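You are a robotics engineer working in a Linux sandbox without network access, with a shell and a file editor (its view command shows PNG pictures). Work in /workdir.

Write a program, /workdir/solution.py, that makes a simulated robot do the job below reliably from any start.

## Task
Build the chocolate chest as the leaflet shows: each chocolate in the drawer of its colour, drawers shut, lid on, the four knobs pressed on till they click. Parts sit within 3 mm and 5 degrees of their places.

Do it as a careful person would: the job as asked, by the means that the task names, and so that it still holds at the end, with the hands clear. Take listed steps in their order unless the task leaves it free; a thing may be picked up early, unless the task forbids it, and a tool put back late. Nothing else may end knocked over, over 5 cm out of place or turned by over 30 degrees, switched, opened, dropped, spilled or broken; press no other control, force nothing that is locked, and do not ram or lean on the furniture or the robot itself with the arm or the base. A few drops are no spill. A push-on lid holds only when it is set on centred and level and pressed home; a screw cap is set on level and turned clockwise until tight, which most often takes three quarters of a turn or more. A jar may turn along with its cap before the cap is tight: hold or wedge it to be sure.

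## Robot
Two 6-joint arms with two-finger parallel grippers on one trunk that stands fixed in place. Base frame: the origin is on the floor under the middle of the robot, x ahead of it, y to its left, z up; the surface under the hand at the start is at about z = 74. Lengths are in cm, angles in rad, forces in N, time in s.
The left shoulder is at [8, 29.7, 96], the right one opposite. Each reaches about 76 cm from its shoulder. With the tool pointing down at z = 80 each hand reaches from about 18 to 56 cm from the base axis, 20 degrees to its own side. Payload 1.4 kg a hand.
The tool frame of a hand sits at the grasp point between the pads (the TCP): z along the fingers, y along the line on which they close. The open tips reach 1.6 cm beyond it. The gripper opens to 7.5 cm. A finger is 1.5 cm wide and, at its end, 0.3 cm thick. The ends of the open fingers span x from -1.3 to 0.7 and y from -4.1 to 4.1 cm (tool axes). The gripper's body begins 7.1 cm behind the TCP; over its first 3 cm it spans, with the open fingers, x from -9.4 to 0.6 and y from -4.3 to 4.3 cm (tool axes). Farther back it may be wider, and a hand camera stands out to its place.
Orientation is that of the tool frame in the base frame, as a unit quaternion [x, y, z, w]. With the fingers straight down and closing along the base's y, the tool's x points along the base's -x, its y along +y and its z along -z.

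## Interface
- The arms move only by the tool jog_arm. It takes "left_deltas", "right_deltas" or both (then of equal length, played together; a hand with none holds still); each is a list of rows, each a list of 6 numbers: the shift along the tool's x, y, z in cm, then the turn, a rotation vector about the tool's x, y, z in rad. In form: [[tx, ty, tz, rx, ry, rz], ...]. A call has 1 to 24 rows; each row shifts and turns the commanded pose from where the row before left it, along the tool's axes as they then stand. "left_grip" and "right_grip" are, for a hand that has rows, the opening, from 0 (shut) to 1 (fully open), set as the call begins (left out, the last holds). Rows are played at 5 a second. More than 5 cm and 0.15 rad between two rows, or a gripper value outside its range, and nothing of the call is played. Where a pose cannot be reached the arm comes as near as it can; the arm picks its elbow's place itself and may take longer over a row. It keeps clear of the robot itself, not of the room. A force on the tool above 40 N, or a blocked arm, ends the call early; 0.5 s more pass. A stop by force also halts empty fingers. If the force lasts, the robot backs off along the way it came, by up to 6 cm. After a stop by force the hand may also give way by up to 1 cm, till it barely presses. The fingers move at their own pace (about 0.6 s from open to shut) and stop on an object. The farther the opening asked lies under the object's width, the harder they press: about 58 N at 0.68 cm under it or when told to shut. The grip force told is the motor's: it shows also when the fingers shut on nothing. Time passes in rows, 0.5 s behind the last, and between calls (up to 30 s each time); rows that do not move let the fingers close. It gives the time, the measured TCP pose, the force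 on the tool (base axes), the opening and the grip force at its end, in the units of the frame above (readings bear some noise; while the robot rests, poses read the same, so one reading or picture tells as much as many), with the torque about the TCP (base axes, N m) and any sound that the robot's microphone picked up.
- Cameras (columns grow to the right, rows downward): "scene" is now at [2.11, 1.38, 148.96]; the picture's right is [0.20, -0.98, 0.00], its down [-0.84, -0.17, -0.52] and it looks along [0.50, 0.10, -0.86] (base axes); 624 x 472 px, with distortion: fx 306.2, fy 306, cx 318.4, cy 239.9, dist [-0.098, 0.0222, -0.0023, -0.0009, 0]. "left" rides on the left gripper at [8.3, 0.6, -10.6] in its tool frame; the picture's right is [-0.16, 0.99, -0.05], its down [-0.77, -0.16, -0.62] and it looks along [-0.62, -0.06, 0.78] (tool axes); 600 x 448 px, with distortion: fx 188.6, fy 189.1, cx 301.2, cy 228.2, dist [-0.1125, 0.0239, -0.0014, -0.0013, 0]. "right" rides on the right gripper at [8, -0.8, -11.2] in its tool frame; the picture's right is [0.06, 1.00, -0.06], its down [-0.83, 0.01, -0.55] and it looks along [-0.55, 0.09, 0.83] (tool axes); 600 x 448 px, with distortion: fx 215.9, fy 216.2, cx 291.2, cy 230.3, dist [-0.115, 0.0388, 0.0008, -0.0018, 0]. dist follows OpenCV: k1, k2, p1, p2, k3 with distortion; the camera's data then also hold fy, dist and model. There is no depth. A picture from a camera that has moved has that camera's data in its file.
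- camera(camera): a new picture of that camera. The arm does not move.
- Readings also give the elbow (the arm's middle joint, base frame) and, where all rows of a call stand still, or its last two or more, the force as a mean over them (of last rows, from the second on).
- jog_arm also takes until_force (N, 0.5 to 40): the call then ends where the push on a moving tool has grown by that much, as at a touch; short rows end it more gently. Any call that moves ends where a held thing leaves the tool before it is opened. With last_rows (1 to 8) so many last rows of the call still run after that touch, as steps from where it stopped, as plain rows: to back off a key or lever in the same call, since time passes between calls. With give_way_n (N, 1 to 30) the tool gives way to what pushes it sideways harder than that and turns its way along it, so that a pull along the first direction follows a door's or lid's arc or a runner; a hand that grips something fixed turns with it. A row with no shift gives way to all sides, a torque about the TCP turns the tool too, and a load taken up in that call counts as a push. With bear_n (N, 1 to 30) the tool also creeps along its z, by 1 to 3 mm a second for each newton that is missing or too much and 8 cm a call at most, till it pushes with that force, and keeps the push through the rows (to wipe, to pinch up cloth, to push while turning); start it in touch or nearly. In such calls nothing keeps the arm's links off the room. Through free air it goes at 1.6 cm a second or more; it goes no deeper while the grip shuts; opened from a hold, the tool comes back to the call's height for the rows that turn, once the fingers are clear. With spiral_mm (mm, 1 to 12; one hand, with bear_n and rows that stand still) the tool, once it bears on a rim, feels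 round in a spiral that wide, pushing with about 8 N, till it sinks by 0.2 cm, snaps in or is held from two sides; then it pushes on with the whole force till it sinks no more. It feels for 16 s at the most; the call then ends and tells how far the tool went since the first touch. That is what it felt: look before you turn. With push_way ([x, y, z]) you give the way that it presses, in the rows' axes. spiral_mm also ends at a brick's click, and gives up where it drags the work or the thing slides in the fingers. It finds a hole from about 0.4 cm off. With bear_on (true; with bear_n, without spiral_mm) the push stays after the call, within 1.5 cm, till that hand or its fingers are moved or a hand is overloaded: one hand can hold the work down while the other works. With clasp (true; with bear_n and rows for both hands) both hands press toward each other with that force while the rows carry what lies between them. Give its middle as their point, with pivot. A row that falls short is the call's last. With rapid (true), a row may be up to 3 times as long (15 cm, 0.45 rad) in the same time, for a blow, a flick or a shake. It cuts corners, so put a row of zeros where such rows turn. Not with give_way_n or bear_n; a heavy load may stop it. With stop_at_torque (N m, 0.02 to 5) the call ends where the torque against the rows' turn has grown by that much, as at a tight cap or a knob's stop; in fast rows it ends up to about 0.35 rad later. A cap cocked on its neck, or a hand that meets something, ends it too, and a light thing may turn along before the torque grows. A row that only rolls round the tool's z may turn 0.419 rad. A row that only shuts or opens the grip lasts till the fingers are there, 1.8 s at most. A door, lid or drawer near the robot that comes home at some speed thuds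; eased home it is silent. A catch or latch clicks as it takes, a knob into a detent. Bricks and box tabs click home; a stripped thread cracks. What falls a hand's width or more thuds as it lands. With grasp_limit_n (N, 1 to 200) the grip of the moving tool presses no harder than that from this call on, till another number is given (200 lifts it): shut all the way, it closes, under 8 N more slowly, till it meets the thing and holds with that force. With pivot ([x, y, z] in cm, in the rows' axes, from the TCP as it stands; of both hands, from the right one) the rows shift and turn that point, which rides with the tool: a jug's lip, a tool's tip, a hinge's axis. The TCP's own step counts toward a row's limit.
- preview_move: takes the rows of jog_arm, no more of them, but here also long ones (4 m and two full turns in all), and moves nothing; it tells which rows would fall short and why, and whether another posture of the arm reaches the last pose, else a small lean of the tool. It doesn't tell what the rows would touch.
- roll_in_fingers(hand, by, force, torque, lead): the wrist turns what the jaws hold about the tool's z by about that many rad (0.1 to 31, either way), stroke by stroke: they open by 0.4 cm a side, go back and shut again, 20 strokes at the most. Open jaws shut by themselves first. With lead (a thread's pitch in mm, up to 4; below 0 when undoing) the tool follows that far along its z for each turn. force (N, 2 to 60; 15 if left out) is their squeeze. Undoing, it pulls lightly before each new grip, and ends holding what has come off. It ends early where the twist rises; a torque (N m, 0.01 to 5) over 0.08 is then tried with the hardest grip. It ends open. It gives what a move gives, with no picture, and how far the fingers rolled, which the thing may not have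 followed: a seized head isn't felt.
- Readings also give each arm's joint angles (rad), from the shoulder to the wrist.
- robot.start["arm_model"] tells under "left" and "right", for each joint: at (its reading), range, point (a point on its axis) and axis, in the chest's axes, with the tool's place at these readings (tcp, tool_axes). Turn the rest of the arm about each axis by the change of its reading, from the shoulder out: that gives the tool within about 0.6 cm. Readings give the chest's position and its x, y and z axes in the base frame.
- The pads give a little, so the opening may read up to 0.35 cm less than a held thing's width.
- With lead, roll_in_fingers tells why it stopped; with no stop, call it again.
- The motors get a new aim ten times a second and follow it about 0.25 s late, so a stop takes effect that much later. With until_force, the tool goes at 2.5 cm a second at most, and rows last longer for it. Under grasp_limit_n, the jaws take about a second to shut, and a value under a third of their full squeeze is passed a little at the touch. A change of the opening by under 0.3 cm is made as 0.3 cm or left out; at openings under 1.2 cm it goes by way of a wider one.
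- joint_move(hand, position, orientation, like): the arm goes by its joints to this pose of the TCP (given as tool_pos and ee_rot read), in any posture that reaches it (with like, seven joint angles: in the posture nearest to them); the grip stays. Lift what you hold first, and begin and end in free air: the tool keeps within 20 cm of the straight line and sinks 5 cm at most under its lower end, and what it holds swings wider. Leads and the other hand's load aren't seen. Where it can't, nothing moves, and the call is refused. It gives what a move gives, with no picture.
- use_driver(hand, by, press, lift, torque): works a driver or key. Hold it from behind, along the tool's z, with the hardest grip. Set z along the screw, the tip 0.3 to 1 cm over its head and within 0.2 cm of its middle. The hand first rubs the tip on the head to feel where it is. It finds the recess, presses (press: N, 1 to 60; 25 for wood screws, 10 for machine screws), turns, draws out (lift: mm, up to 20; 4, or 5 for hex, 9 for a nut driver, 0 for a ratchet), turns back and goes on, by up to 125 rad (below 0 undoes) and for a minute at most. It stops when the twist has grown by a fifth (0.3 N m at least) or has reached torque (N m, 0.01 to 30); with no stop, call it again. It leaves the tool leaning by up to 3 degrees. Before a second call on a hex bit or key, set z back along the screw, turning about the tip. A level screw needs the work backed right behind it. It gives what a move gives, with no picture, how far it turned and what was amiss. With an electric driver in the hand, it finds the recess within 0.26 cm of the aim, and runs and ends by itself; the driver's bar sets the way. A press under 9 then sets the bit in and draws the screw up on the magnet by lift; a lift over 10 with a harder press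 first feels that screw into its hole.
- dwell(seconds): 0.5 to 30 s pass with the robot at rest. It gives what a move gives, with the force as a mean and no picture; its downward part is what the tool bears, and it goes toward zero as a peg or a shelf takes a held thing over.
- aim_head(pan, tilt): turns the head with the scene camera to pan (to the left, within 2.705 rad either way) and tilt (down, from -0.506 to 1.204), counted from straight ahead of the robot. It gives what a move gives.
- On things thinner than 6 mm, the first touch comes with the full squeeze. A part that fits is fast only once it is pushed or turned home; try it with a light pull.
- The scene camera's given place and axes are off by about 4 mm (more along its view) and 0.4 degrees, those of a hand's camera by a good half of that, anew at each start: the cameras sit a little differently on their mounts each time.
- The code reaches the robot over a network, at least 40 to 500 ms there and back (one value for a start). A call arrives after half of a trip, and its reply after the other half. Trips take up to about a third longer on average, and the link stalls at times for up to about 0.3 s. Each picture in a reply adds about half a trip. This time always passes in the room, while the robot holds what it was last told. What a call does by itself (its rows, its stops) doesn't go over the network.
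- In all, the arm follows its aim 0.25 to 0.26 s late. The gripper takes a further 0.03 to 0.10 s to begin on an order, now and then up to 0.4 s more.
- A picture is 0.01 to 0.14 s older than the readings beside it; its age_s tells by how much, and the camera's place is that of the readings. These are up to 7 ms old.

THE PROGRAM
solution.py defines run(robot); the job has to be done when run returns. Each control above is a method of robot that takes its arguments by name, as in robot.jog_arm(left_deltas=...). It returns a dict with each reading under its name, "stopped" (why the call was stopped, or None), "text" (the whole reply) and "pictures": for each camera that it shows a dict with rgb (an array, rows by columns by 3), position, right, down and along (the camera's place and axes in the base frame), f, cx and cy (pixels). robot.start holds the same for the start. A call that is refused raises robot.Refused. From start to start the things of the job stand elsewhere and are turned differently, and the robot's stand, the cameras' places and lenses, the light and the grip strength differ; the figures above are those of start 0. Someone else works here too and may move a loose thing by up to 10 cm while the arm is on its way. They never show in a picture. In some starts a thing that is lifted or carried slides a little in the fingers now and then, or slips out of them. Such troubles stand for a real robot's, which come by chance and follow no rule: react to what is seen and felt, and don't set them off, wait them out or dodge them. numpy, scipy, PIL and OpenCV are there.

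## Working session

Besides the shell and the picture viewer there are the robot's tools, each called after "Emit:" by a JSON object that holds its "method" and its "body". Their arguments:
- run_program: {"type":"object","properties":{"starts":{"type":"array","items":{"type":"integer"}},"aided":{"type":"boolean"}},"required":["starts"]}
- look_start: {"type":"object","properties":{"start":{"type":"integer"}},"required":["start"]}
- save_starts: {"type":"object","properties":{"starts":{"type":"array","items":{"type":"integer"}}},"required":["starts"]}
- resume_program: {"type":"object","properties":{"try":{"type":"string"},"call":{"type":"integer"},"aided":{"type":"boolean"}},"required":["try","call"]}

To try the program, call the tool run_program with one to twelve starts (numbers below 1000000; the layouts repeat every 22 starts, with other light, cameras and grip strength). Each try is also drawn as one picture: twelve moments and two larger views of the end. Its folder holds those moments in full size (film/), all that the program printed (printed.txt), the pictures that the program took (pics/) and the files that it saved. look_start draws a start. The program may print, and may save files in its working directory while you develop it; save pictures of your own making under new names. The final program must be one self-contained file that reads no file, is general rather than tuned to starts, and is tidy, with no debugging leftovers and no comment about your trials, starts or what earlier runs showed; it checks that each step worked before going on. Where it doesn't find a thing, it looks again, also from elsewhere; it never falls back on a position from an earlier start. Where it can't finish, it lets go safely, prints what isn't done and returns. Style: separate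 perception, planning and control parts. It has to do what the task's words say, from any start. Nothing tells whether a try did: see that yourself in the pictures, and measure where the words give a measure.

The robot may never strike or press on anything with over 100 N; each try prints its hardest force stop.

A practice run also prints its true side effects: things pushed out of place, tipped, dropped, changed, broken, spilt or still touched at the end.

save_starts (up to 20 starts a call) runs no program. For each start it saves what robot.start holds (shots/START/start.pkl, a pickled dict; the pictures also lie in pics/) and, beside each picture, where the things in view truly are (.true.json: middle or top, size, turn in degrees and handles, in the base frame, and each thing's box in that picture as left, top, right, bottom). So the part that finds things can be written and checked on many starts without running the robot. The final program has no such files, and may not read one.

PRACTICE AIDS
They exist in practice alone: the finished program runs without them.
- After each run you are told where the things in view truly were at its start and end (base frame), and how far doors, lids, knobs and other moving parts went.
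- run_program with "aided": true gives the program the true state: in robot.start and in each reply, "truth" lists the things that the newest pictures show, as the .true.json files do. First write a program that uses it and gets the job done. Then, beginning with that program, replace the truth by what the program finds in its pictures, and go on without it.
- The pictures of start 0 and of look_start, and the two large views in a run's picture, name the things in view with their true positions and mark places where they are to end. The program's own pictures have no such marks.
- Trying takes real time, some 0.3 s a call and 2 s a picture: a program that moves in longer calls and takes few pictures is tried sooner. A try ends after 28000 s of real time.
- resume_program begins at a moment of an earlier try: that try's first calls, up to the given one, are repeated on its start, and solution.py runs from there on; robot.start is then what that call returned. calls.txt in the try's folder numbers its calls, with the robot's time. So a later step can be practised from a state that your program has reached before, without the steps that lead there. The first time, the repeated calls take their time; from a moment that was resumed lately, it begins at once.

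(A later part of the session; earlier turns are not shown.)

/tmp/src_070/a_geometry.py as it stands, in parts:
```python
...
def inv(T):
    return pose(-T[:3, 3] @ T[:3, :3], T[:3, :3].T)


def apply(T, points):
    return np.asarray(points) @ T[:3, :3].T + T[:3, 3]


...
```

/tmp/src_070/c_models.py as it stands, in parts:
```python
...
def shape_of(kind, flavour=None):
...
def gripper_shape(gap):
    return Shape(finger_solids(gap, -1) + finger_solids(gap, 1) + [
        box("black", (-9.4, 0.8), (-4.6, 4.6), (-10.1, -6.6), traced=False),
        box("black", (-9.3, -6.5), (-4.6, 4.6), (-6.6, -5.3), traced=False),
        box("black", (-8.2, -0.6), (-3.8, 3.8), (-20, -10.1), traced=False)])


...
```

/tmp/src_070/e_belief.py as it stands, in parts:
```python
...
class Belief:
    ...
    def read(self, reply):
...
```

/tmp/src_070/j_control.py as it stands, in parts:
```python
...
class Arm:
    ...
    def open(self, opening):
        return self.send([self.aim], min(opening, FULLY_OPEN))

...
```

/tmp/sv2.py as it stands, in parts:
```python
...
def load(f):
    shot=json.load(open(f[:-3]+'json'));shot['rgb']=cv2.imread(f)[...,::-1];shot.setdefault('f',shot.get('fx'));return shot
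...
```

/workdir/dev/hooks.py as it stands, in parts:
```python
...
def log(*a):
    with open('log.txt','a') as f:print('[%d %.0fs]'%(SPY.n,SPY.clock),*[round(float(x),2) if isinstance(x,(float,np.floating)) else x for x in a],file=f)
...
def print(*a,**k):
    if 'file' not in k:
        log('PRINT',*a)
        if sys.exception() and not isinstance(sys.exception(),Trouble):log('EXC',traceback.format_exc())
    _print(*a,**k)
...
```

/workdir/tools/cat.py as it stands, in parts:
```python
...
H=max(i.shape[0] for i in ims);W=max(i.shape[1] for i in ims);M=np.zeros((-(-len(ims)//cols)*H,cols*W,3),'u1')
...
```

```bash
cd /workdir && cat src/i_ways.py src/c_models.py; sed -n 18,21p runs/071_start1035/log.txt
```

```text
# =============================================================================
# Planning 3: the way of each part into its seat
# =============================================================================

def stage(y, z, tilt, tolerance, free=False):
    """A pose short of the seat, with the far edge `tilt` degrees down; `free` if nothing touches."""
    return SimpleNamespace(offset=pose((0, y, z), rot_x(-rad(tilt))), free=free,
                           tolerance=np.array(tolerance))


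def way_in(points, stages, hands, spare, retreat=None, doubt=(0.04, 0, 0), push=None):
    """`points` on the part are steered through `stages`; new tries are off by steps of `doubt`."""
    return SimpleNamespace(points=np.array(points, float), stages=stages, hands=hands, spare=spare,
                           retreat=retreat, doubt=np.array(doubt), push=push)


def last_push(point, opening, lookout):
    """The fingertips push the part home at `point`; then the hand looks at it from `lookout`."""
    return SimpleNamespace(point=np.array(point), opening=opening, lookout=lookout)


def foot(x, y):
    return [(-x, y, 0), (x, y, 0), (-x, -y, 0), (x, -y, 0)]


def drawer_way(sticking_out):
    return way_in(foot(2.6, 3.3), [
        stage(-8.3, 1.0, 0, 1.0),
        stage(-7.3, 0.5, 0, [(0.045, 0.2, 0.15)] * 2 + [(0.08, 0.2, 0.2)] * 2, free=True),
        stage(-5.8, 0.45, 0, (0.15, 0.4, 0.3)),
        stage(-4.5, 0.3, 0, (0.2, 0.45, 0.3)),
        stage(-sticking_out, 0.05, 0, (0.2, 0.4, 0.3))], ("left",), 1.2,
        push=last_push(PEG[:3, 3], 2.8, pose((0, -3.5, 9.5), tool_axes(QUARTER, rad(15)))))


WAYS_IN = {
    "divider": way_in([(0, 3.2, 0), (0, 3.2, 3.4), (0, -3.2, 0)], [
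        stage(-6.0, 5.5, 5, 1.0),
        stage(-0.3, 4.1, 5, [(0.03, 0.13, 0.15), (0.07, 0.2, 0.3), (0.1, 0.3, 0.3)], free=True),
        stage(-0.3, 2.9, 5, (0.15, 0.3, 0.4)),
        stage(0.2, 1.5, 1.5, (0.12, 0.35, 0.4)),
        stage(0.35, 0.05, 1.2, (0.15, 0.7, 0.28))], ("left",), 1.2,
        push=last_push((0, -3.22, 1.6), 0.0, pose((-6, -4.5, 9), tool_axes(rad(62), rad(22))))),
    "lower drawer": drawer_way(2.6),
    "upper drawer": drawer_way(1.95),
    "shelf": way_in(foot(6.0, 3.2), [
        stage(-1.0, 7.0, 6, 1.0),
        stage(-0.35, 5.55, 6, [(0.04, 0.15, 0.15)] * 2 + [(0.06, 0.2, 0.2)] * 2, free=True),
        stage(-0.35, 4.4, 6, (0.15, 0.3, 0.3)),
        stage(0.15, 4.35, 4, (0.15, 0.3, 0.3)),
        stage(0.15, 3.2, 0, (0.2, 0.35, 0.45)),
        stage(0.0, -0.2, 0, (0.2, 0.3, 0.5))], ("left",), 1.5),
    "lid": way_in(foot(6.6, 3.8), [
        stage(0.4, 3.4, 7, 1.0),
        stage(0.4, 1.8, 7, [(0.05, 0.17, 0.17)] * 2 + [(0.07, 0.2, 0.2)] * 2, free=True),
        stage(0.4, 0.85, 7, (0.15, 0.3, 0.3)),
        stage(-0.2, 0.8, 6, (0.15, 0.3, 0.3)),
        stage(-0.15, -0.25, 0, (0.25, 0.35, 0.55))], HANDS, 2.0, Z),
    "chocolate": way_in([(0, 0, 0)], [
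        stage(-0.07, 4.2, 0, 1.0),
        stage(-0.07, 3.4, 0, (0.12, 0.2, 0.4), free=True),
        stage(-0.07, 1.2, 0, (0.07, 0.1, 0.2), free=True),
        stage(-0.07, 0.45, 0, (0.15, 0.25, 0.35)),
        stage(0, 0.2, 0, (0.2, 0.5, 0.3))], HANDS, 0.45, Z, (0.04, 0.08, 0)),
    "knob": way_in([(0, 0, 0), (0, 0, 1.8)], [
        stage(1.8, 2.2, 0, 1.0),
        stage(0.05, 0.85, 0, [(0.04, 0.15, 0.05), (0.08, 0.2, 0.09)], free=True),
        stage(0.12, -0.15, 0, (0.2, 0.45, 0.32))], ("left",), 1.5, None, (0.02, 0.06, 0)),
}


def seatings(kind):
    """The ways (turn, cost) in which a part may be held while it goes into its seat."""
    if kind == "chocolate":
        return [(pose(Z * 1.3 * rad(lean), rot_z(rad(yaw)) @ rot_x(side * rad(lean))), cost)
                for lean, cost in ((0, 0.0), (6, 0.3), (11, 0.7))
                for side in (1, -1)[:1 + bool(lean)] for yaw in (-10, -5, 0, 5, 10, 170, 175, 180, 185, 190)]
    if kind == "knob":
        return [(pose(R=rot_z(QUARTER)), 0.0)]
    return [(np.eye(4), 0.0)] + [(HALF_TURN, 0.0)] * (kind != "drawer")


def plan_seating(belief, part, seat, way):
    """A function that gives the cost and the turn of the best seating for a hand and a grasp."""
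    known = {}
    rooms = {hand: Room(belief, hand, {part: None}, False) for hand in way.hands}
    first, last = (seat @ belief.scaled(way.stages[k].offset) for k in (0, -1))

    def cost_of(hand, grasp, turn):
        before = posture(belief, hand, first @ turn @ tool_in_part(grasp, belief.scale))
        if before is None:
            return None
        cost = grasp_cost(rooms[hand], grasp, last @ turn, 0.15, way.spare, way.retreat)
        return None if cost is None else cost + 2 * posture_cost(before)

    def best(hand, grasp):
        if (hand not in way.hands or grasp.style in ("wall", "ends", "edges")
                or part.kind == "chocolate" and grasp.pitch not in (0, 10)):
            return None, None
        even = pose(R=rot_z(-grasp.heading * part.is_round))
        key = hand, *(even @ tool_in_part(grasp, 1)).round(3).ravel()
        if key not in known:
            choices = [(cost + toll + 0.8 * (1 + ((turn @ even)[:3, :3] @ grasp.axes)[0, 1]), turn)
                       for turn, toll in seatings(part.kind)
                       if (cost := cost_of(hand, grasp, turn @ even)) is not None]
            known[key] = min(choices, key=lambda choice: choice[0], default=(None, np.eye(4)))
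        return known[key][0], known[key][1] @ even

    return best


def plan_backing(belief, carcass, drawer):
    """The right hand's pose on the chest, and its opening, with both fingertips behind a peg."""
    x, _, z = apply(drawer.local, PEG[:3, 3] * belief.scale)
    room, choices = Room(belief, "right"), []
    for (slant, opening), lean in itertools.product(((15, 4.5), (25, 3.6), (35, 2.8), (45, 2.2)),
                                                    (-25, -15)):
        tips = pose((x, BACK_WALL * belief.scale, z), rot_y(rad(slant)) @ tool_axes(QUARTER, rad(lean)))
        tool = tips @ pose((-0.6, 0, -FINGER_TIP))
        q = posture(belief, "right", belief.pose(carcass) @ shifted(tool, 1.2 * Y))
        if q is not None:
            crowding = 0.5 - room.clearance(q, opening, limit=0.5)
            choices.append((posture_cost(q) + 0.04 * (slant + lean) + 6 * crowding, tool, opening))
    return min(choices, key=lambda choice: choice[0], default=(0, None, None))[1:]


# The parts at scale 1. Each has its origin in the middle of its foot and its front toward -y.

def carcass_solids():
    side, wall, front, back, floor, rail, ledge, top = 6.15, 6.47, -3.38, 3.5, 0.79, 1.45, 4.24, 9.04
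    solids = [box("white", (-7.49, 7.49), (-4.62, 4.62), (0, floor)),
              box("pink", (-wall, wall), (back, 3.82), (floor, top)),
              box("white", (-0.39, 0.39), (front, -3.14), (floor, rail))]
    for s in (-1, 1):
        solids += [box("pink", (s * side, s * wall), (front, back), (floor, top)),
                   box("white", (s * 5.9, s * side), (front, back), (floor, ledge), traced=False),
                   box("pink", (s * 5.93, s * side), (front, -3.13), (ledge, 8.6), traced=False),
                   box("white", (s * 0.18, s * 0.39), (-3.14, back), (floor, rail)),
                   box("white", (s * 0.18, s * 0.39), (2.7, back), (rail, ledge))]
        solids += [box("white", (s * wall, s * (wall + 0.015)), (y, y + 1.25), (floor, top - 0.01))
                   for y in -2.79 + 2.367 * np.arange(3)]
    return solids + [box("white", (x, x + 1.25), (3.82, 3.835), (floor, top - 0.01))
                     for x in -5.56 + 2.467 * np.arange(5)]


def drawer_solids(colour):
    return [box(colour, (-2.666, 2.666), (-3.385, -3.065), (0, 3.29)),
            box(colour, (-2.666, 2.666), (3.185, 3.385), (0, 3.29)),
            box(colour, (-2.666, -2.46), (-3.065, 3.185), (0, 3.29)),
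            box(colour, (2.46, 2.666), (-3.065, 3.185), (0, 3.29)),
            box(colour, (-2.46, 2.46), (-3.065, 3.185), (0, 0.3), traced=False),
            turned("gold", [(0.2, 0), (0.2, 0.25), (0.2, 0.5)], PEG),
            turned(colour, [(1.73, 0.3), (1.73, 1.01)], pose((0, 0.06, 0)), traced=False)]


def shelf_solids():
    return [box("white", (-6.08, 6.08), (-3.21, 3.21), (0, 0.26)),
            box("white", (-0.36, 0.36), (-3.21, 3.21), (0.26, 3.8)),
            box("white", (-6.08, -5.87), (-3.21, 3.21), (0.26, 3.8)),
            box("white", (5.87, 6.08), (-3.21, 3.21), (0.26, 3.8))]


def lid_solids():
    return [box("pink", (-6.86, 6.86), (-4.0, 4.0), (0, 1.1)),
            box("gold", (-6.87, 6.87), (-0.7, 0.7), (0, 1.11)),
            box("gold", (-0.7, 0.7), (-4.01, 4.01), (0, 1.11)),
            turned("gold", [(2.2, 1.1), (2.2, 2.2), (1.5, 3.1)], traced=False)]


def stand_solids():
    return [box("wood", (-2.0, 2.0), (-4.5, 4.5), (MAT, STAND_FLOOR)),
            box("wood", (-0.5, -0.2), (-3.8, 3.8), (STAND_FLOOR, 1.8), traced=False),
            box("wood", (0.2, 0.5), (-3.8, 3.8), (STAND_FLOOR, 1.8), traced=False)]


@lru_cache(maxsize=None)
def shape_of(kind, flavour=None):
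    if kind == "drawer":
        return Shape(drawer_solids(flavour))
    if kind == "chocolate":
        return Shape([turned(flavour, [(1.33, 0), (1.36, 0.75), (1.36, 1.5), (1.19, 1.89),
                                       (0.76, 2.17), (0.1, 2.27)])])
    if kind == "knob":
        return Shape([turned("gold", [(0.73, 0), (0.733, 0.43), (0.73, 0.86)]),
                      turned("gold", [(0.85, 0.86), (0.853, 1.27), (0.85, 1.68), (0.47, 1.79),
                                      (0.05, 1.84)])])
    if kind == "divider":
        return Shape([box("gold", (-0.14, 0.14), (-3.22, 3.22), (0, 3.44))])
    return Shape({"carcass": carcass_solids, "shelf": shelf_solids, "lid": lid_solids,
                  "stand": stand_solids}[kind]())


MAIN_COLOUR = {"carcass": "pink", "lid": "pink", "shelf": "white"}
BACK_WALL = 3.83
STAND_FLOOR = 0.65
MAT = 0.09
PEG = pose((0, -3.385, 1.69), rot_x(math.pi / 2))
CUP = pose((0, 0.06, 0.3))
SEATS = {"divider": pose((0, 0.18, 0.79)), "shelf": pose((0, 0.18, 4.24)),
         "lid": pose((0, 0.22, 8.2))}
BAYS = [pose((x, 0.08, z)) for z in (0.79, 4.5) for x in (-3.13, 3.13)]

# The ways in which a part can lie on the table other than upright.
UPRIGHT = np.eye(3)
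TIPPED = {"carcass": [rot_x(rad(-95.5)), rot_x(rad(98.5)), rot_y(rad(97)), rot_y(rad(-97))],
          "drawer": [rot_x(-QUARTER), rot_y(QUARTER), rot_y(-QUARTER), rot_y(math.pi)],
          "shelf": [rot_x(QUARTER), rot_y(QUARTER), rot_x(math.pi)],
          "divider": [rot_y(QUARTER)],
          "chocolate": [rot_x(QUARTER), rot_x(math.pi)],
          "knob": [rot_x(QUARTER), rot_x(math.pi)],
          "lid": [], "stand": []}

# The robot. A finger is given by cuts across it: z, its span in x, and its thickness at both edges.

PAD_MIDDLE = -0.05
FINGER_TIP = 1.6
FINGER_CUTS = ((FINGER_TIP, -0.62, 0.5, 0.2, 0.26), (-1.2, -2.6, 0.55, 0.45, 0.82),
               (-4.8, -5.6, 0.6, 1.6, 2.33), (-7.1, -9.2, 0.6, 2.4, 2.5))


def finger_solids(gap, side):
    rings = [[(x, PAD_MIDDLE + side * (gap / 2 + y), z)
              for x, thick in ((x0, t0), (x1, t1)) for y in (0, thick)]
             for z, x0, x1, t0, t1 in FINGER_CUTS]
    return [hull("black", lower + upper, traced=i == 0)
            for i, (lower, upper) in enumerate(zip(rings, rings[1:]))]


@lru_cache(maxsize=None)
def gripper_shape(gap):
    return Shape(finger_solids(gap, -1) + finger_solids(gap, 1) + [
        box("black", (-9.4, 0.8), (-4.6, 4.6), (-10.1, -6.6), traced=False),
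        box("black", (-9.3, -6.5), (-4.6, 4.6), (-6.6, -5.3), traced=False),
        box("black", (-8.2, -0.6), (-3.8, 3.8), (-20, -10.1), traced=False)])


@lru_cache(maxsize=None)
def link_shape(length, radius):
    profile = [(radius, z) for z in np.linspace(-3.5, length + 3.5, 4)]
    return Shape([turned("unknown", profile, traced=False)])


CAMERA_CUT = ((-1.1, -0.1), (-1.1, -1.0), (-0.2, -3.3), (1.7, -3.3), (1.7, -0.1))
CAMERA_SHAPE = Shape([hull("black", [(x, y, z) for x in (-1.7, 1.7) for y, z in CAMERA_CUT],
                           traced=False)], 1.0)
MOUNTING_BOARD = (Shape([box("unknown", (-20, 16.8), (-52, 52), (70, 84.8))] + [
    box("unknown", (-2, 12), (y - 6, y + 6), (84, 101)) for y in (-30, 30)], 3.0), np.eye(4), 1)


def link_poses(hand, q):
    """The arm's links, and the motor that stands out at the wrist, as cylinders with poses."""
    _, (_, shoulder, elbow, knuckle, wrist, _), axes = chain(hand, q)
    for start, span, radius in ((shoulder, elbow - shoulder, 5.0), (elbow, knuckle - elbow, 5.5),
                                (knuckle, wrist - knuckle, 5.5), (wrist, 7 * axes[4], 4.0)):
        R = rot_z(math.atan2(span[1], span[0])) @ rot_y(math.acos(unit(span)[2]))
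        yield link_shape(round(norm(span)), radius), pose(start, R)
[53 102s] look r [-0.6  2.4  1.  -0.1 -0.2 -0.6] 1 | red chocolate unseen
[53 102s] FIND red chocolate False 010:2.17 001:1.97 00-1:1.8 0s true (1.4, -168.0, 0)
[53 102s] 1.04 73.54
[54 104s] CHECKPOINT -1
```

```bash
cd /workdir && cat src/b_solids.py | sed -n 1,98p && cat dev/lib2.py && cat tools/ov.py
```

```text
# =============================================================================
# Models: every thing is a set of coloured convex solids
# =============================================================================

COLOURS = ("table", "white", "pink", "gold", "red", "green", "blue", "purple", "wood", "black",
           "unknown")
COLOUR = {name: i for i, name in enumerate(COLOURS)}
FLAVOURS = ("red", "green", "blue", "purple")
MAX_PLANES = 14


def solid(colour, corners, planes, edges=(), is_round=False, traced=True):
    padding = np.tile([0.0, 0.0, 0.0, -1e3], (MAX_PLANES - len(planes), 1))
    return SimpleNamespace(colour=COLOUR[colour], corners=corners, edges=edges, is_round=is_round,
                           planes=np.vstack([planes, padding]), traced=traced)


def box(colour, xs, ys, zs, traced=True):
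    spans = np.sort(np.array([xs, ys, zs], float), axis=1)
    corners = np.array(list(itertools.product(*spans)))
    planes = np.vstack([np.c_[-np.eye(3), spans[:, 0]], np.c_[np.eye(3), -spans[:, 1]]])
    edges = [(i, i | bit) for bit in (4, 2, 1) for i in range(8) if not i & bit]
    return solid(colour, corners, planes, edges, traced=traced)


def turned(colour, profile, frame=np.eye(4), traced=True):
    """A convex body of revolution about the frame's z; `profile` lists (radius, height)."""
    angles = np.arange(32) * math.pi / 16
    circle = np.c_[np.cos(angles), np.sin(angles), 0 * angles]
    corners = np.vstack([circle * r + Z * h for r, h in profile])
    normals = np.vstack([circle[::4], unit(circle[2::8] + Z), Z, -Z]) @ frame[:3, :3].T
    corners = apply(frame, corners)
    planes = np.c_[normals, -(corners @ normals.T).max(axis=0)]
    return solid(colour, corners, planes, is_round=True, traced=traced)


def hull(colour, corners, traced=False):
    corners = np.array(corners, float)
    shell = ConvexHull(corners)
    faces = np.unique(shell.equations.round(5), axis=0)
    on_face = abs(corners @ faces[:, :3].T + faces[:, 3]) < 1e-3
    edges = [(i, j) for i, j in itertools.combinations(range(len(corners)), 2)
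             if (on_face[i] & on_face[j]).sum() > 1]
    return solid(colour, corners, faces, edges, traced=traced)


class Shape:
    """Solids packed into arrays, with points strewn along their edges."""

    def __init__(self, solids, step=0.35):
        self.solids = solids
        self.planes = np.array([s.planes for s in solids])
        self.colours = np.array([s.colour for s in solids])
        self.traced = np.array([s.traced for s in solids])
        self.is_round = np.array([s.is_round for s in solids])
        self.boxes = np.array([list(itertools.product(*zip(s.corners.min(0), s.corners.max(0))))
                               for s in solids])
        self.low, self.high = self.boxes.min(axis=(0, 1)), self.boxes.max(axis=(0, 1))
        self.middle, self.radius = (self.low + self.high) / 2, norm(self.high - self.low) / 2
        rows = [np.zeros((0, 7))]
        for index, s in enumerate(solids):
            for i, j in s.edges:
                span = s.corners[j] - s.corners[i]
                count = int(norm(span) / step)
                rows.append(np.tile([*s.corners[i], *unit(span), index], (count, 1)))
                rows[-1][:, :3] += np.outer(np.arange(count) + 0.5, span) / max(count, 1)
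        rows = np.vstack(rows)
        self.points, self.tangents, self.owner = rows[:, :3], rows[:, 3:6], rows[:, 6].astype(int)
        skin = np.vstack([s.corners[::1 + s.is_round] for s in solids] + [self.points])
        self.skin = skin[np.sort(np.unique((skin / 0.13).round(), axis=0, return_index=True)[1])]


def moved_planes(planes, T, scale=1.0):
    normals = planes[..., :3] @ T[:3, :3].T
    return np.concatenate([normals, (planes[..., 3] * scale - normals @ T[:3, 3])[..., None]], -1)


def joined(pieces):
    """One shape made of several, each given with its pose."""
    if len(pieces) == 1:
        return pieces[0][0]
    return Shape([SimpleNamespace(**{**vars(s), "corners": apply(T, s.corners),
                                     "planes": moved_planes(s.planes, T)})
                  for shape, T in pieces for s in shape.solids])


def gap_between(a, b, limit):
    """The distance between two bodies, up to `limit`; below 0 where they overlap."""
    for (first, T, scale), (second, U, size) in ((a, b), (b, a)):
        points = apply(inv(U) @ T, first.skin * scale) / size
        reach = max(limit, 0) / size
        points = points[((points > second.low - reach) & (points < second.high + reach)).all(axis=1)]
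        if len(points):
            depth = second.planes[..., :3] @ points.T + second.planes[..., 3:]
            limit = min(limit, depth.max(axis=1).min() * size)
    return limit
import os
os.environ['OPENBLAS_NUM_THREADS']='1'
import pickle,glob,json,time,sys
for f in sorted(glob.glob('/workdir/src/*.py')): exec(compile(open(f).read(),f,'exec'))
exec(compile(open('/workdir/dev/aid.py').read(),'/workdir/dev/aid.py','exec'))
def from_truth(s):
    st=pickle.load(open('/workdir/shots/%d/start.pkl'%s,'rb'));B=Belief(st);seen=[];P={}
    tr=[]
    for f in sorted(glob.glob('/workdir/shots/%d/pics/*.true.json'%s)):
        t=json.load(open(f));tr+=t.get('things',t) if isinstance(t,dict) else t
    B['scale'][0]=truth_scale(tr);L=parse_truth(tr);B['table'][0]=np.median([T[2,3] for k,T,t in L])
    for k,T,t in L:
        if (k,t['centre']) in seen:continue
        seen.append((k,t['centre']));p=B.add_part(*k.split()[::-1]);P[k if k!='knob' else 'knob%d'%sum(a=='knob' for a,_ in seen)]=p
        T=T.copy();T[2,3]=STAND_FLOOR*(k=='divider');B.put(p,None,T,np.zeros(6))
        if k=='divider':P['stand']=B.add_part('stand');B.put(P['stand'],None,shifted(T,-Z*STAND_FLOOR),np.zeros(6))
    for h in HANDS:B.arms[h].q=PARKED[h]
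    return B,P
TABLE=np.array([[16,-42],[95,-42],[95,75],[16,75]],'f4')
def load_ck(run,name):
    run=sorted(glob.glob('/workdir/runs/%s*'%run))[0]
    t=[l for l in open(run+'/log.txt') if l.strip().endswith('CHECKPOINT '+name)][-1];t=float(t.split()[1][:-2])
    class U(pickle.Unpickler):
        def persistent_load(s,n):return globals()[n]
    for f in sorted(glob.glob('/workdir/ck/*.pkl'),key=lambda f:(round(abs(float(os.path.basename(f).split('_')[0])-t)-.01),abs(os.path.getmtime(f)-os.path.getmtime(run+'/log.txt')))):
        job,n,_=U(open(f,'rb')).load()
        if n==name:
            for p in job.belief.parts:p.shape=shape_of(p.kind,p.flavour)
            return job
def picture(run,c):
    d=pickle.load(open(run+'/ov/%03d.pkl'%c,'rb'));cam,gain,told,mat,gap,items=d[:6]
    js={f:json.load(open(f)) for f in glob.glob(run+'/pics/*%s.json'%cam) if c<=int(os.path.basename(f).split('_')[0])<c*1.3+20}
    f=min([f for f in js if norm(np.array(js[f]['position'])-told[:3,3])<0.05],key=lambda f:abs(int(cv2.imread(f[:-4]+'png').sum(dtype='i8'))-d[6]))
    shot=dict(js[f]);shot['rgb']=cv2.imread(f[:-4]+'png')[...,::-1];shot.setdefault('f',shot.get('fx'))
    L=Lens(shot);L.gain=gain;return L,L.develop(shot['rgb']),mat,items
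_ST=None
class Old(View):
    def bodies(s):return {**View.bodies(s),**s.extra}
@lru_cache(maxsize=3)
def _index(run):return [(f,np.array(json.load(open(f))['position'])) for f in glob.glob(run+'/pics/*.json') if 'true' not in f]
_LENS={}
def old_view(run,c):
    global _ST
    run='/workdir/runs/'+run;d=pickle.load(open(run+'/ov/%03d.pkl'%c,'rb'));cam,gain,told,mat,gap,items,sm,C,truth=d
    f=min([f for f,p in _index(run) if cam in os.path.basename(f) and norm(p-told[:3,3])<0.05],key=lambda f:abs(int(cv2.imread(f[:-4]+'png').sum(dtype='i8'))-sm))
    shot=json.load(open(f));shot['rgb']=cv2.imread(f[:-4]+'png')[...,::-1];shot.setdefault('f',shot.get('fx'))
    if (run,cam) not in _LENS:_LENS[run,cam]=Lens(shot)
    L=_LENS[run,cam];L.gain=gain
    _ST=_ST or pickle.load(open('/workdir/shots/0/start.pkl','rb'));B=Belief(_ST)
    for h in HANDS:B.arms[h].q=PARKED[h]
    B['table'][0]=(C@mat)[2,3]-MAT;B.loosen('table',[0.02],0);B.loosen('scale',[0.002],0);B.loosen('scene',[.08]*3+[.003]*3,0)
    v=Old(B,'scene',L,shot);v.told=C;v.extra={};v.P={};v.cam=cam;v.truth=parse_truth(truth or []);v.was={}
    for k,T,s,good,fitted,foc in items:
        if isinstance(k,str):v.extra['own']=(gripper_shape(round(max(gap,0)*50)/50),T,1);continue
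        B['scale'][0]=s;p=B.add_part(*k);B.put(p,None,shifted(C@T,-Z*B.table),ON_TABLE*.05);n=p.name
        while n in v.P:n+='+'
        v.P[n]=p;v.was[p]=(good,fitted,foc)
    return v
# ov.py RUN zoom size cols calls...   -> /tmp/ov.png
exec(open('/workdir/dev/lib2.py').read())
run=sorted(glob.glob('/workdir/runs/%s*'%sys.argv[1]),key=len)[0];zoom=float(sys.argv[2]);size=int(sys.argv[3]);cols=int(sys.argv[4])
ims=[]
js={f:json.load(open(f)) for f in sorted(glob.glob(run+'/pics/*.json'))}
for c in sys.argv[5:]:
    raw=c.endswith('r');c=int(c.rstrip('r'))
    d=pickle.load(open(run+'/ov/%03d.pkl'%c,'rb'));cam,gain,told,mat,gap,items=d[:6]
    cands=[f for f in js if cam in os.path.basename(f) and norm(np.array(js[f]['position'])-told[:3,3])<0.05]
    if len(d)>6:f=min(cands,key=lambda f:abs(int(cv2.imread(f[:-4]+'png').sum(dtype='i8'))-d[6]))
    else:f=min(cands,key=lambda f:abs(int(os.path.basename(f)[:3])-c*1.2))
    shot=dict(js[f]);shot['rgb']=cv2.imread(f[:-4]+'png')[...,::-1];shot.setdefault('f',shot.get('fx'))
    L=Lens(shot);L.gain=gain;img=L.develop(shot['rgb'])
    v=cv2.resize(np.clip(img[...,::-1],0,255).astype('u1'),None,fx=zoom,fy=zoom,interpolation=cv2.INTER_CUBIC)
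    placed=[(gripper_shape(round(max(gap,0)*50)/50) if isinstance(k,str) else shape_of(*k),T,s) for k,T,s,*_ in items]
    cen=L.centre;best=1e9
    if placed:
        st=Stage(L,placed,mat)
        for i,(k,T,s,good,fitted,foc) in enumerate(items):
            o=st.outline(i,5/zoom+1)
            if foc and placed[i][0].radius<best:best=placed[i][0].radius;cen=L.project(apply(T,placed[i][0].middle))
            col=(255,255,0) if good else (0,0,255) if fitted else (0,255,255)
            if not raw:
              for u in o.pixels:
                u=np.round((u+.5)*zoom-.5).astype(int);v[u[1]:u[1]+1+(zoom>2),u[0]:u[0]+1+(zoom>2)]=col
    if size:
        x0,y0=(np.clip(cen-size/2,0,np.array(L.size)-size)*zoom).astype(int);v=v[y0:y0+int(size*zoom),x0:x0+int(size*zoom)]
    v=np.ascontiguousarray(v[::-1,::-1] if cam!='scene' else v);cv2.putText(v,'%d %s'%(c,os.path.basename(f)[:-5]),(3,14),0,0.5,(0,255,255),1);ims.append(v)
grid(ims,cols,'/tmp/ov.png')
```

```bash
cd /workdir && cat > /tmp/cc.py <<'E'
exec(open('/workdir/dev/lib2.py').read())
import re
rows=[]
for run in sorted(glob.glob('/workdir/runs/0[4-9]*')+glob.glob('/workdir/runs/1*')):
    if len(sys.argv)>1 and os.path.basename(run)<sys.argv[1]:continue
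    if not os.path.exists(run+'/log.txt'):continue
    for l in open(run+'/log.txt'):
        m=re.match(r'\[(\d+) \d+s\] STEER (\w+) chocolate \[\s*(\S+)\s+(\S+)\s*\] (\w+) \[(.*?)\]',l)
        if not m or float(m[4])>0.5 or (float(m[4])>0.3 and m[5]=='True'):continue
        f=run+'/ov/%03d.pkl'%int(m[1])
        if not os.path.exists(f):continue
        cam,gain,told,mat,gap,items=pickle.load(open(f,'rb'))[:6]
        D={k:(T,s) for k,T,s,*_ in items}
        if ('carcass',None) not in D:continue
        C,s=D['carcass',None];H=inv(C)@D[cam][0]
        if H[2,3]>6:continue
        G=gripper_shape(round(gap*50)/50);car=shape_of('carcass')
        pts=apply(inv(H),car.skin*s);dep=(G.planes[...,:3]@pts.T+G.planes[...,3:]).max(1)
        i,j=np.unravel_index(dep.argmin(),dep.shape)
        ch=inv(D[cam][0])@D['chocolate',m[2]][0]
        rows.append((round(s,3),os.path.basename(run),m[1],cam[0],m[5],'err',m[6],'tcp',H[:3,3].round(2),'toolz',H[:3,2].round(2),'clear %.2f'%dep.min(),i,(car.skin[j]*s).round(1),pts[j].round(1),'chz %.2f'%ch[2,3]))
rows.sort(key=lambda r:r[0])
print(len(rows))
for r in rows:
    if r[0]>1.03 or r[4]=='False':print(*r)
E
python3 /tmp/cc.py | sed -E 's/  */ /g; s/\[ /[/g; s/ \]/]/g' | cut -c1-190
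```

```text
126
0.914 071_start1021 310 l False err -0.7 3.6 4.5 tcp [3.43 0.25 3.62] toolz [0.03 0.12 -0.99] clear 0.02 7 [-5.9 -3.1 8.3] [-9.2 2.7 -5.3] chz 1.86
0.914 071_start1021 325 l False err -0.9 1.5 4.3 tcp [3.45 0.1 3.59] toolz [0.02 0.12 -0.99] clear 0.05 7 [-5.9 -3.1 8.3] [-9.3 2.5 -5.2] chz 1.85
0.923 046_start47 408 r False err -0.3 -2.3 2.8 tcp [3.1 -0.23 3.53] toolz [0.01 0.1 -1.] clear 0.17 7 [-6. -3.1 8.3] [-9. 2.4 -5.1] chz 1.93
0.924 069_start417 241 r False err 0.9 -0.9 3.8 tcp [3.26 -0.22 3.5] toolz [-0.15 0.13 -0.98] clear 0.47 1 [5.7 3.1 8.3] [1. -4.1 -4.7] chz 1.84
0.924 069_start417 256 r False err -0.6 -1.4 3.9 tcp [3.15 -0.18 3.5] toolz [-0.15 0.12 -0.98] clear 0.50 2 [5.7 3.1 8.4] [1.1 -4.1 -4.8] chz 1.83
0.924 069_start417 278 r False err -0.2 -0.8 3.7 tcp [3.11 -0.26 3.48] toolz [-0.15 0.11 -0.98] clear 0.54 2 [5.7 3.1 8.4] [1.1 -4.1 -4.8] chz 1.83
0.924 069_start417 297 r False err -0.8 -1.6 4. tcp [3.14 -0.13 3.5] toolz [-0.14 0.12 -0.98] clear 0.50 1 [-0.8 3.2 8.4] [-5.2 -3.1 -3.8] chz 1.82
0.924 069_start417 316 r False err -1.3 -0.3 3.8 tcp [2.96 -0.3 3.47] toolz [-0.14 0.12 -0.98] clear 0.64 2 [4.8 3.2 8.4] [0.5 -4.2 -4.7] chz 1.81
0.929 046_start52 782 l False err 0.5 -3.7 -4.5 tcp [-3.25 -0.65 3.44] toolz [0.16 0.13 -0.98] clear 0.20 4 [-5.7 2.1 8.4] [0.8 3.7 -4.9] chz 2.36
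0.938 067_start1014 280 r False err -0.9 0.8 3.4 tcp [3.09 -0.04 3.49] toolz [-0.16 0.13 -0.98] clear 0.44 2 [4.9 3.3 8.5] [0.3 -4.1 -4.7] chz 1.85
0.938 067_start1014 298 r False err -0.6 -0.8 3.1 tcp [3.12 -0.12 3.45] toolz [-0.14 0.12 -0.98] clear 0.47 2 [4.6 3.3 8.5] [0.1 -4.1 -4.7] chz 1.83
0.938 067_start1014 313 r False err -1.7 0.5 1.2 tcp [2.95 -0.2 3.49] toolz [-0.15 0.12 -0.98] clear 0.53 2 [4.6 3.3 8.5] [0.1 -4.2 -4.7] chz 1.82
0.938 067_start1014 331 r False err -1.4 -1.5 3.5 tcp [3.08 -0.11 3.49] toolz [-0.15 0.12 -0.98] clear 0.43 2 [4.6 3.3 8.5] [0.1 -4. -4.7] chz 1.82
0.946 058_start1005 349 l False err 0.2 0.4 3.1 tcp [-3.81 -0.07 3.41] toolz [0.14 0.13 -0.98] clear 0.13 5 [-5.8 2.8 8.5] [0.7 3.7 -5.] chz 1.86
1.004 046_start51 306 l False err 0.1 -1.6 3. tcp [2.59 -0.25 3.67] toolz [0.48 0.22 -0.85] clear 0.67 1 [6.2 -2.8 9.1] [-5.3 -2.9 -3.4] chz 2.01
1.036 052_start54 393 r True err -0.5 -0.5 -0.4 tcp [3.44 -0.18 3.77] toolz [-0.15 0.12 -0.98] clear 0.49 2 [3.5 3.6 9.4] [-1.4 -4.2 -5.1] chz 2.35
1.036 052_start54 457 l True err -0.1 -0. 2.3 tcp [-3.47 -0.02 3.76] toolz [-0.02 0.12 -0.99] clear -0.02 7 [5.8 3.6 9.4] [-9.1 4.3 -5.3] chz 2.03
1.037 040_start11 384 r False err -2.2 -0.5 1.6 tcp [3.38 -0.19 4.12] toolz [-0.15 0.14 -0.98] clear 0.53 1 [-0.6 3.6 9.4] [-5.6 -3.2 -4.] chz 2.52
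1.037 040_start11 395 r True err -1. -2.4 0.3 tcp [3.51 -0.29 4.02] toolz [-0.14 0.13 -0.98] clear 0.52 1 [6.4 2.7 9.4] [1.1 -4.1 -5.3] chz 2.54
1.037 058_start1001 352 r True err 0.1 0.6 0.2 tcp [3.83 -0.35 4.11] toolz [-0.26 0.15 -0.95] clear -0.06 2 [6.4 2.3 9.4] [0.5 -3.6 -5.3] chz 2.69
1.037 058_start1001 410 l True err 0. 0.8 0.1 tcp [-3.81 -0.01 3.77] toolz [0.15 0.12 -0.98] clear 0.47 5 [-6.4 3.1 9.4] [1.1 4. -5.5] chz 2.34
1.038 046_start45 364 r True err 0.4 -0.9 -0.1 tcp [3.25 -0.14 4.06] toolz [-0.18 0.1 -0.98] clear 0.34 1 [5. 3.6 9.4] [0.9 -4.3 -5.1] chz 2.54
1.038 052_start45 347 r True err -0.9 -0.8 -0.8 tcp [3.27 -0.21 3.7] toolz [-0.15 0.13 -0.98] clear 0.59 2 [3.2 3.6 9.4] [-1.6 -4.3 -5.1] chz 2.30
1.039 046_start45 423 l False err -5. 3.1 3.5 tcp [-1.6 -0.62 4.42] toolz [-0.47 0.22 -0.85] clear 1.20 6 [2.8 3.6 9.4] [0.5 -5.7 -5.4] chz 3.26
1.039 046_start45 448 l False err -4.3 -1.4 -0.8 tcp [-1.8 -0.9 4.06] toolz [-0.42 0.2 -0.88] clear 1.13 4 [-6.2 -3.5 8.9] [-5.6 3.1 -3.] chz 3.10
1.039 046_start45 463 l False err -2.4 0.1 0.9 tcp [-1.71 -0.94 4.23] toolz [-0.42 0.21 -0.88] clear 1.26 4 [-6.2 -3.5 8.9] [-5.6 3.1 -2.8] chz 3.11
1.039 046_start45 490 l False err -6.3 1.1 3.3 tcp [-1.56 -0.7 4.39] toolz [-0.49 0.23 -0.84] clear 1.23 6 [2.8 3.6 9.4] [0.4 -5.8 -5.4] chz 3.31
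1.039 052_start45 416 l True err 0.2 -0.7 -0.8 tcp [-4.06 -0.24 3.8] toolz [0.13 0.12 -0.99] clear 0.43 5 [-6.4 2.7 9.4] [1. 3.8 -5.5] chz 2.49
1.04 046_start45 577 l True err 0.6 -2.4 1.7 tcp [-3.9 -0.33 3.8] toolz [0.12 0.15 -0.98] clear 0.35 5 [-6.4 2.3 9.4] [1. 3.8 -5.4] chz 2.21
1.041 040_start1 348 r False err -2. 0.4 1.4 tcp [3.3 -0.51 4.29] toolz [-0.14 0.22 -0.97] clear 0.79 2 [6.4 2.3 9.4] [1.4 -4.4 -4.7] chz 2.32
1.041 040_start1 360 r True err -1. -1.6 -0.2 tcp [3.42 -0.24 3.84] toolz [-0.13 0.22 -0.97] clear 0.51 7 [-6.4 -3.5 9.4] [-9.7 4.5 -4.8] chz 2.29
1.041 040_start1 408 l False err -0.1 -3.5 3.1 tcp [-2.22 -0.61 3.62] toolz [-0.48 0.22 -0.85] clear 0.95 6 [1.3 3.6 9.4] [-0.8 -5.6 -5.7] chz 2.15
1.041 040_start1 424 l False err -0.1 -4. 3.7 tcp [-2.21 -0.62 3.62] toolz [-0.51 0.22 -0.83] clear 0.96 6 [1.3 3.6 9.4] [-1.1 -5.6 -5.6] chz 2.09
1.041 040_start1 436 l False err -0.1 -2. 4.6 tcp [-2.3 -0.57 3.67] toolz [-0.54 0.24 -0.81] clear 1.02 6 [1.3 3.6 9.4] [-1.1 -5.6 -5.6] chz 2.05
1.041 040_start1 448 l True err -1.5 -0.3 2.3 tcp [-2.34 -0.15 3.42] toolz [-0.54 0.24 -0.81] clear 0.74 6 [1.3 3.6 9.4] [-1.2 -5.3 -5.9] chz 2.02
1.045 071_start1035 408 r True err -1. -0. -0.7 tcp [3.6 -0.15 3.87] toolz [-0.14 0.12 -0.98] clear 0.53 2 [3.6 3.7 9.4] [-1.5 -4.2 -5.] chz 2.48
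1.046 071_start1035 474 l False err 0. -0.8 5. tcp [-3.8 -0.13 4.29] toolz [0.13 0.12 -0.98] clear 0.63 4 [-6.4 3.5 9.5] [1.2 4.5 -5.] chz 2.34
1.047 071_start1035 490 l False err 0.6 0.3 3.7 tcp [-3.73 -0.03 4.42] toolz [0.14 0.12 -0.98] clear 0.70 4 [-6.4 3.5 9.5] [1.3 4.4 -4.9] chz 2.34
1.047 071_start1035 504 l False err 0.1 -1.4 4.1 tcp [-3.85 -0.28 4.21] toolz [0.13 0.11 -0.98] clear 0.61 4 [-6.4 3.1 9.5] [1.2 4.2 -5.1] chz 2.35
1.047 071_start1035 514 l False err 0.4 -2.7 2.5 tcp [-3.72 -0.22 4.3] toolz [0.14 0.11 -0.98] clear 0.67 4 [-6.4 3.5 9.5] [1.3 4.5 -5.1] chz 2.34
1.047 071_start1035 529 l False err 0.1 0.6 5. tcp [-3.88 -0.19 4.29] toolz [0.13 0.12 -0.98] clear 0.63 4 [-6.4 3.1 9.5] [1.2 4.1 -5.] chz 2.34
1.048 058_start62 341 l True err 0.2 0.9 1.3 tcp [3.81 0.01 3.85] toolz [-0.13 0.15 -0.98] clear 0.58 1 [6.4 3.5 9.5] [1.2 -4.5 -5.3] chz 2.33
1.048 071_start1035 577 l False err 0.1 -1. 5.1 tcp [-3.68 -0.16 4.29] toolz [0.16 0.13 -0.98] clear 0.64 4 [-6.4 3.5 9.5] [1.2 4.6 -5.1] chz 2.31
1.048 071_start1035 592 l False err 0.4 -2.3 5. tcp [-3.61 -0.19 4.29] toolz [0.16 0.12 -0.98] clear 0.67 4 [-6.4 3.5 9.5] [1.3 4.5 -5.1] chz 2.31
1.048 071_start1035 608 l False err -0.1 -0.7 5. tcp [-3.72 -0.22 4.28] toolz [0.15 0.12 -0.98] clear 0.65 4 [-6.4 3.1 9.5] [1.3 4.2 -5.1] chz 2.31
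1.049 040_start4 316 r True err 0.6 -2.1 -0. tcp [3.78 -0.19 3.75] toolz [-0.18 0.1 -0.98] clear 0.53 1 [4.3 3.7 9.5] [-0.4 -4.4 -5.3] chz 2.30
1.049 040_start4 351 r True err -1.8 0.1 1. tcp [-2.79 -0.2 3.99] toolz [-0.48 0.22 -0.85] clear 0.71 4 [-6.4 -3. 9.5] [-5.5 3. -3.5] chz 2.43
1.049 067_start62 399 l True err 0.4 -1.1 1.2 tcp [3.67 -0.29 3.75] toolz [-0.17 0.13 -0.98] clear 0.54 2 [6.5 2.7 9.5] [1.1 -4. -5.7] chz 2.20
1.049 067_start62 446 l True err 0.2 0.9 2.9 tcp [-3.53 -0.01 4.22] toolz [0.13 0.13 -0.98] clear 0.62 4 [0.9 3.7 9.5] [-5.7 3.3 -4.1] chz 2.45
1.049 071_start1035 623 l False err 0.6 -2. 3.6 tcp [-3.53 -0.14 4.41] toolz [0.15 0.11 -0.98] clear 0.74 5 [-4.7 3.7 9.5] [-0.3 4.4 -4.7] chz 2.31
1.049 071_start1035 636 l False err 1. -0.9 4.7 tcp [-3.67 -0.31 4.26] toolz [0.15 0.12 -0.98] clear 0.69 4 [-6.4 3.1 9.5] [1.3 4.3 -5.1] chz 2.32
1.049 071_start1035 686 l False err -0.3 -2.3 4.3 tcp [-3.77 -0.29 4.29] toolz [0.16 0.12 -0.98] clear 0.55 4 [-6.4 3.1 9.5] [1.2 4.3 -5.1] chz 2.39
1.049 071_start1035 701 l False err 0.3 -1.8 4.9 tcp [-3.68 -0.15 4.32] toolz [0.16 0.11 -0.98] clear 0.63 4 [-6.5 3.5 9.5] [1.2 4.5 -5.1] chz 2.37
1.049 071_start1035 718 l False err 0.1 -1.7 4.2 tcp [-3.77 -0.32 4.25] toolz [0.15 0.12 -0.98] clear 0.59 4 [-6.5 3.1 9.5] [1.2 4.3 -5.1] chz 2.37
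1.049 071_start1035 736 l False err 0.5 -0.9 4.1 tcp [-3.62 -0. 4.22] toolz [0.16 0.12 -0.98] clear 0.65 5 [-4.3 3.7 9.5] [-0.8 4.2 -4.8] chz 2.35
1.049 071_start1035 750 l True err -0.1 0.1 2.9 tcp [-3.82 -0.22 4.09] toolz [0.15 0.12 -0.98] clear 0.53 4 [-6.5 3.1 9.5] [1.1 4.2 -5.3] chz 2.34
1.051 067_start1016 318 r True err 0.7 -1.1 0.6 tcp [3.74 -0.21 3.71] toolz [-0.15 0.12 -0.98] clear 0.55 2 [3.6 3.7 9.5] [-1.7 -4.3 -5.2] chz 2.19
1.051 067_start1016 377 l True err 0.1 0.3 -0.4 tcp [-3.49 -0.06 4.02] toolz [0.16 0.12 -0.98] clear 0.60 4 [-6.2 3.7 9.5] [1.2 4.6 -5.4] chz 2.57
```

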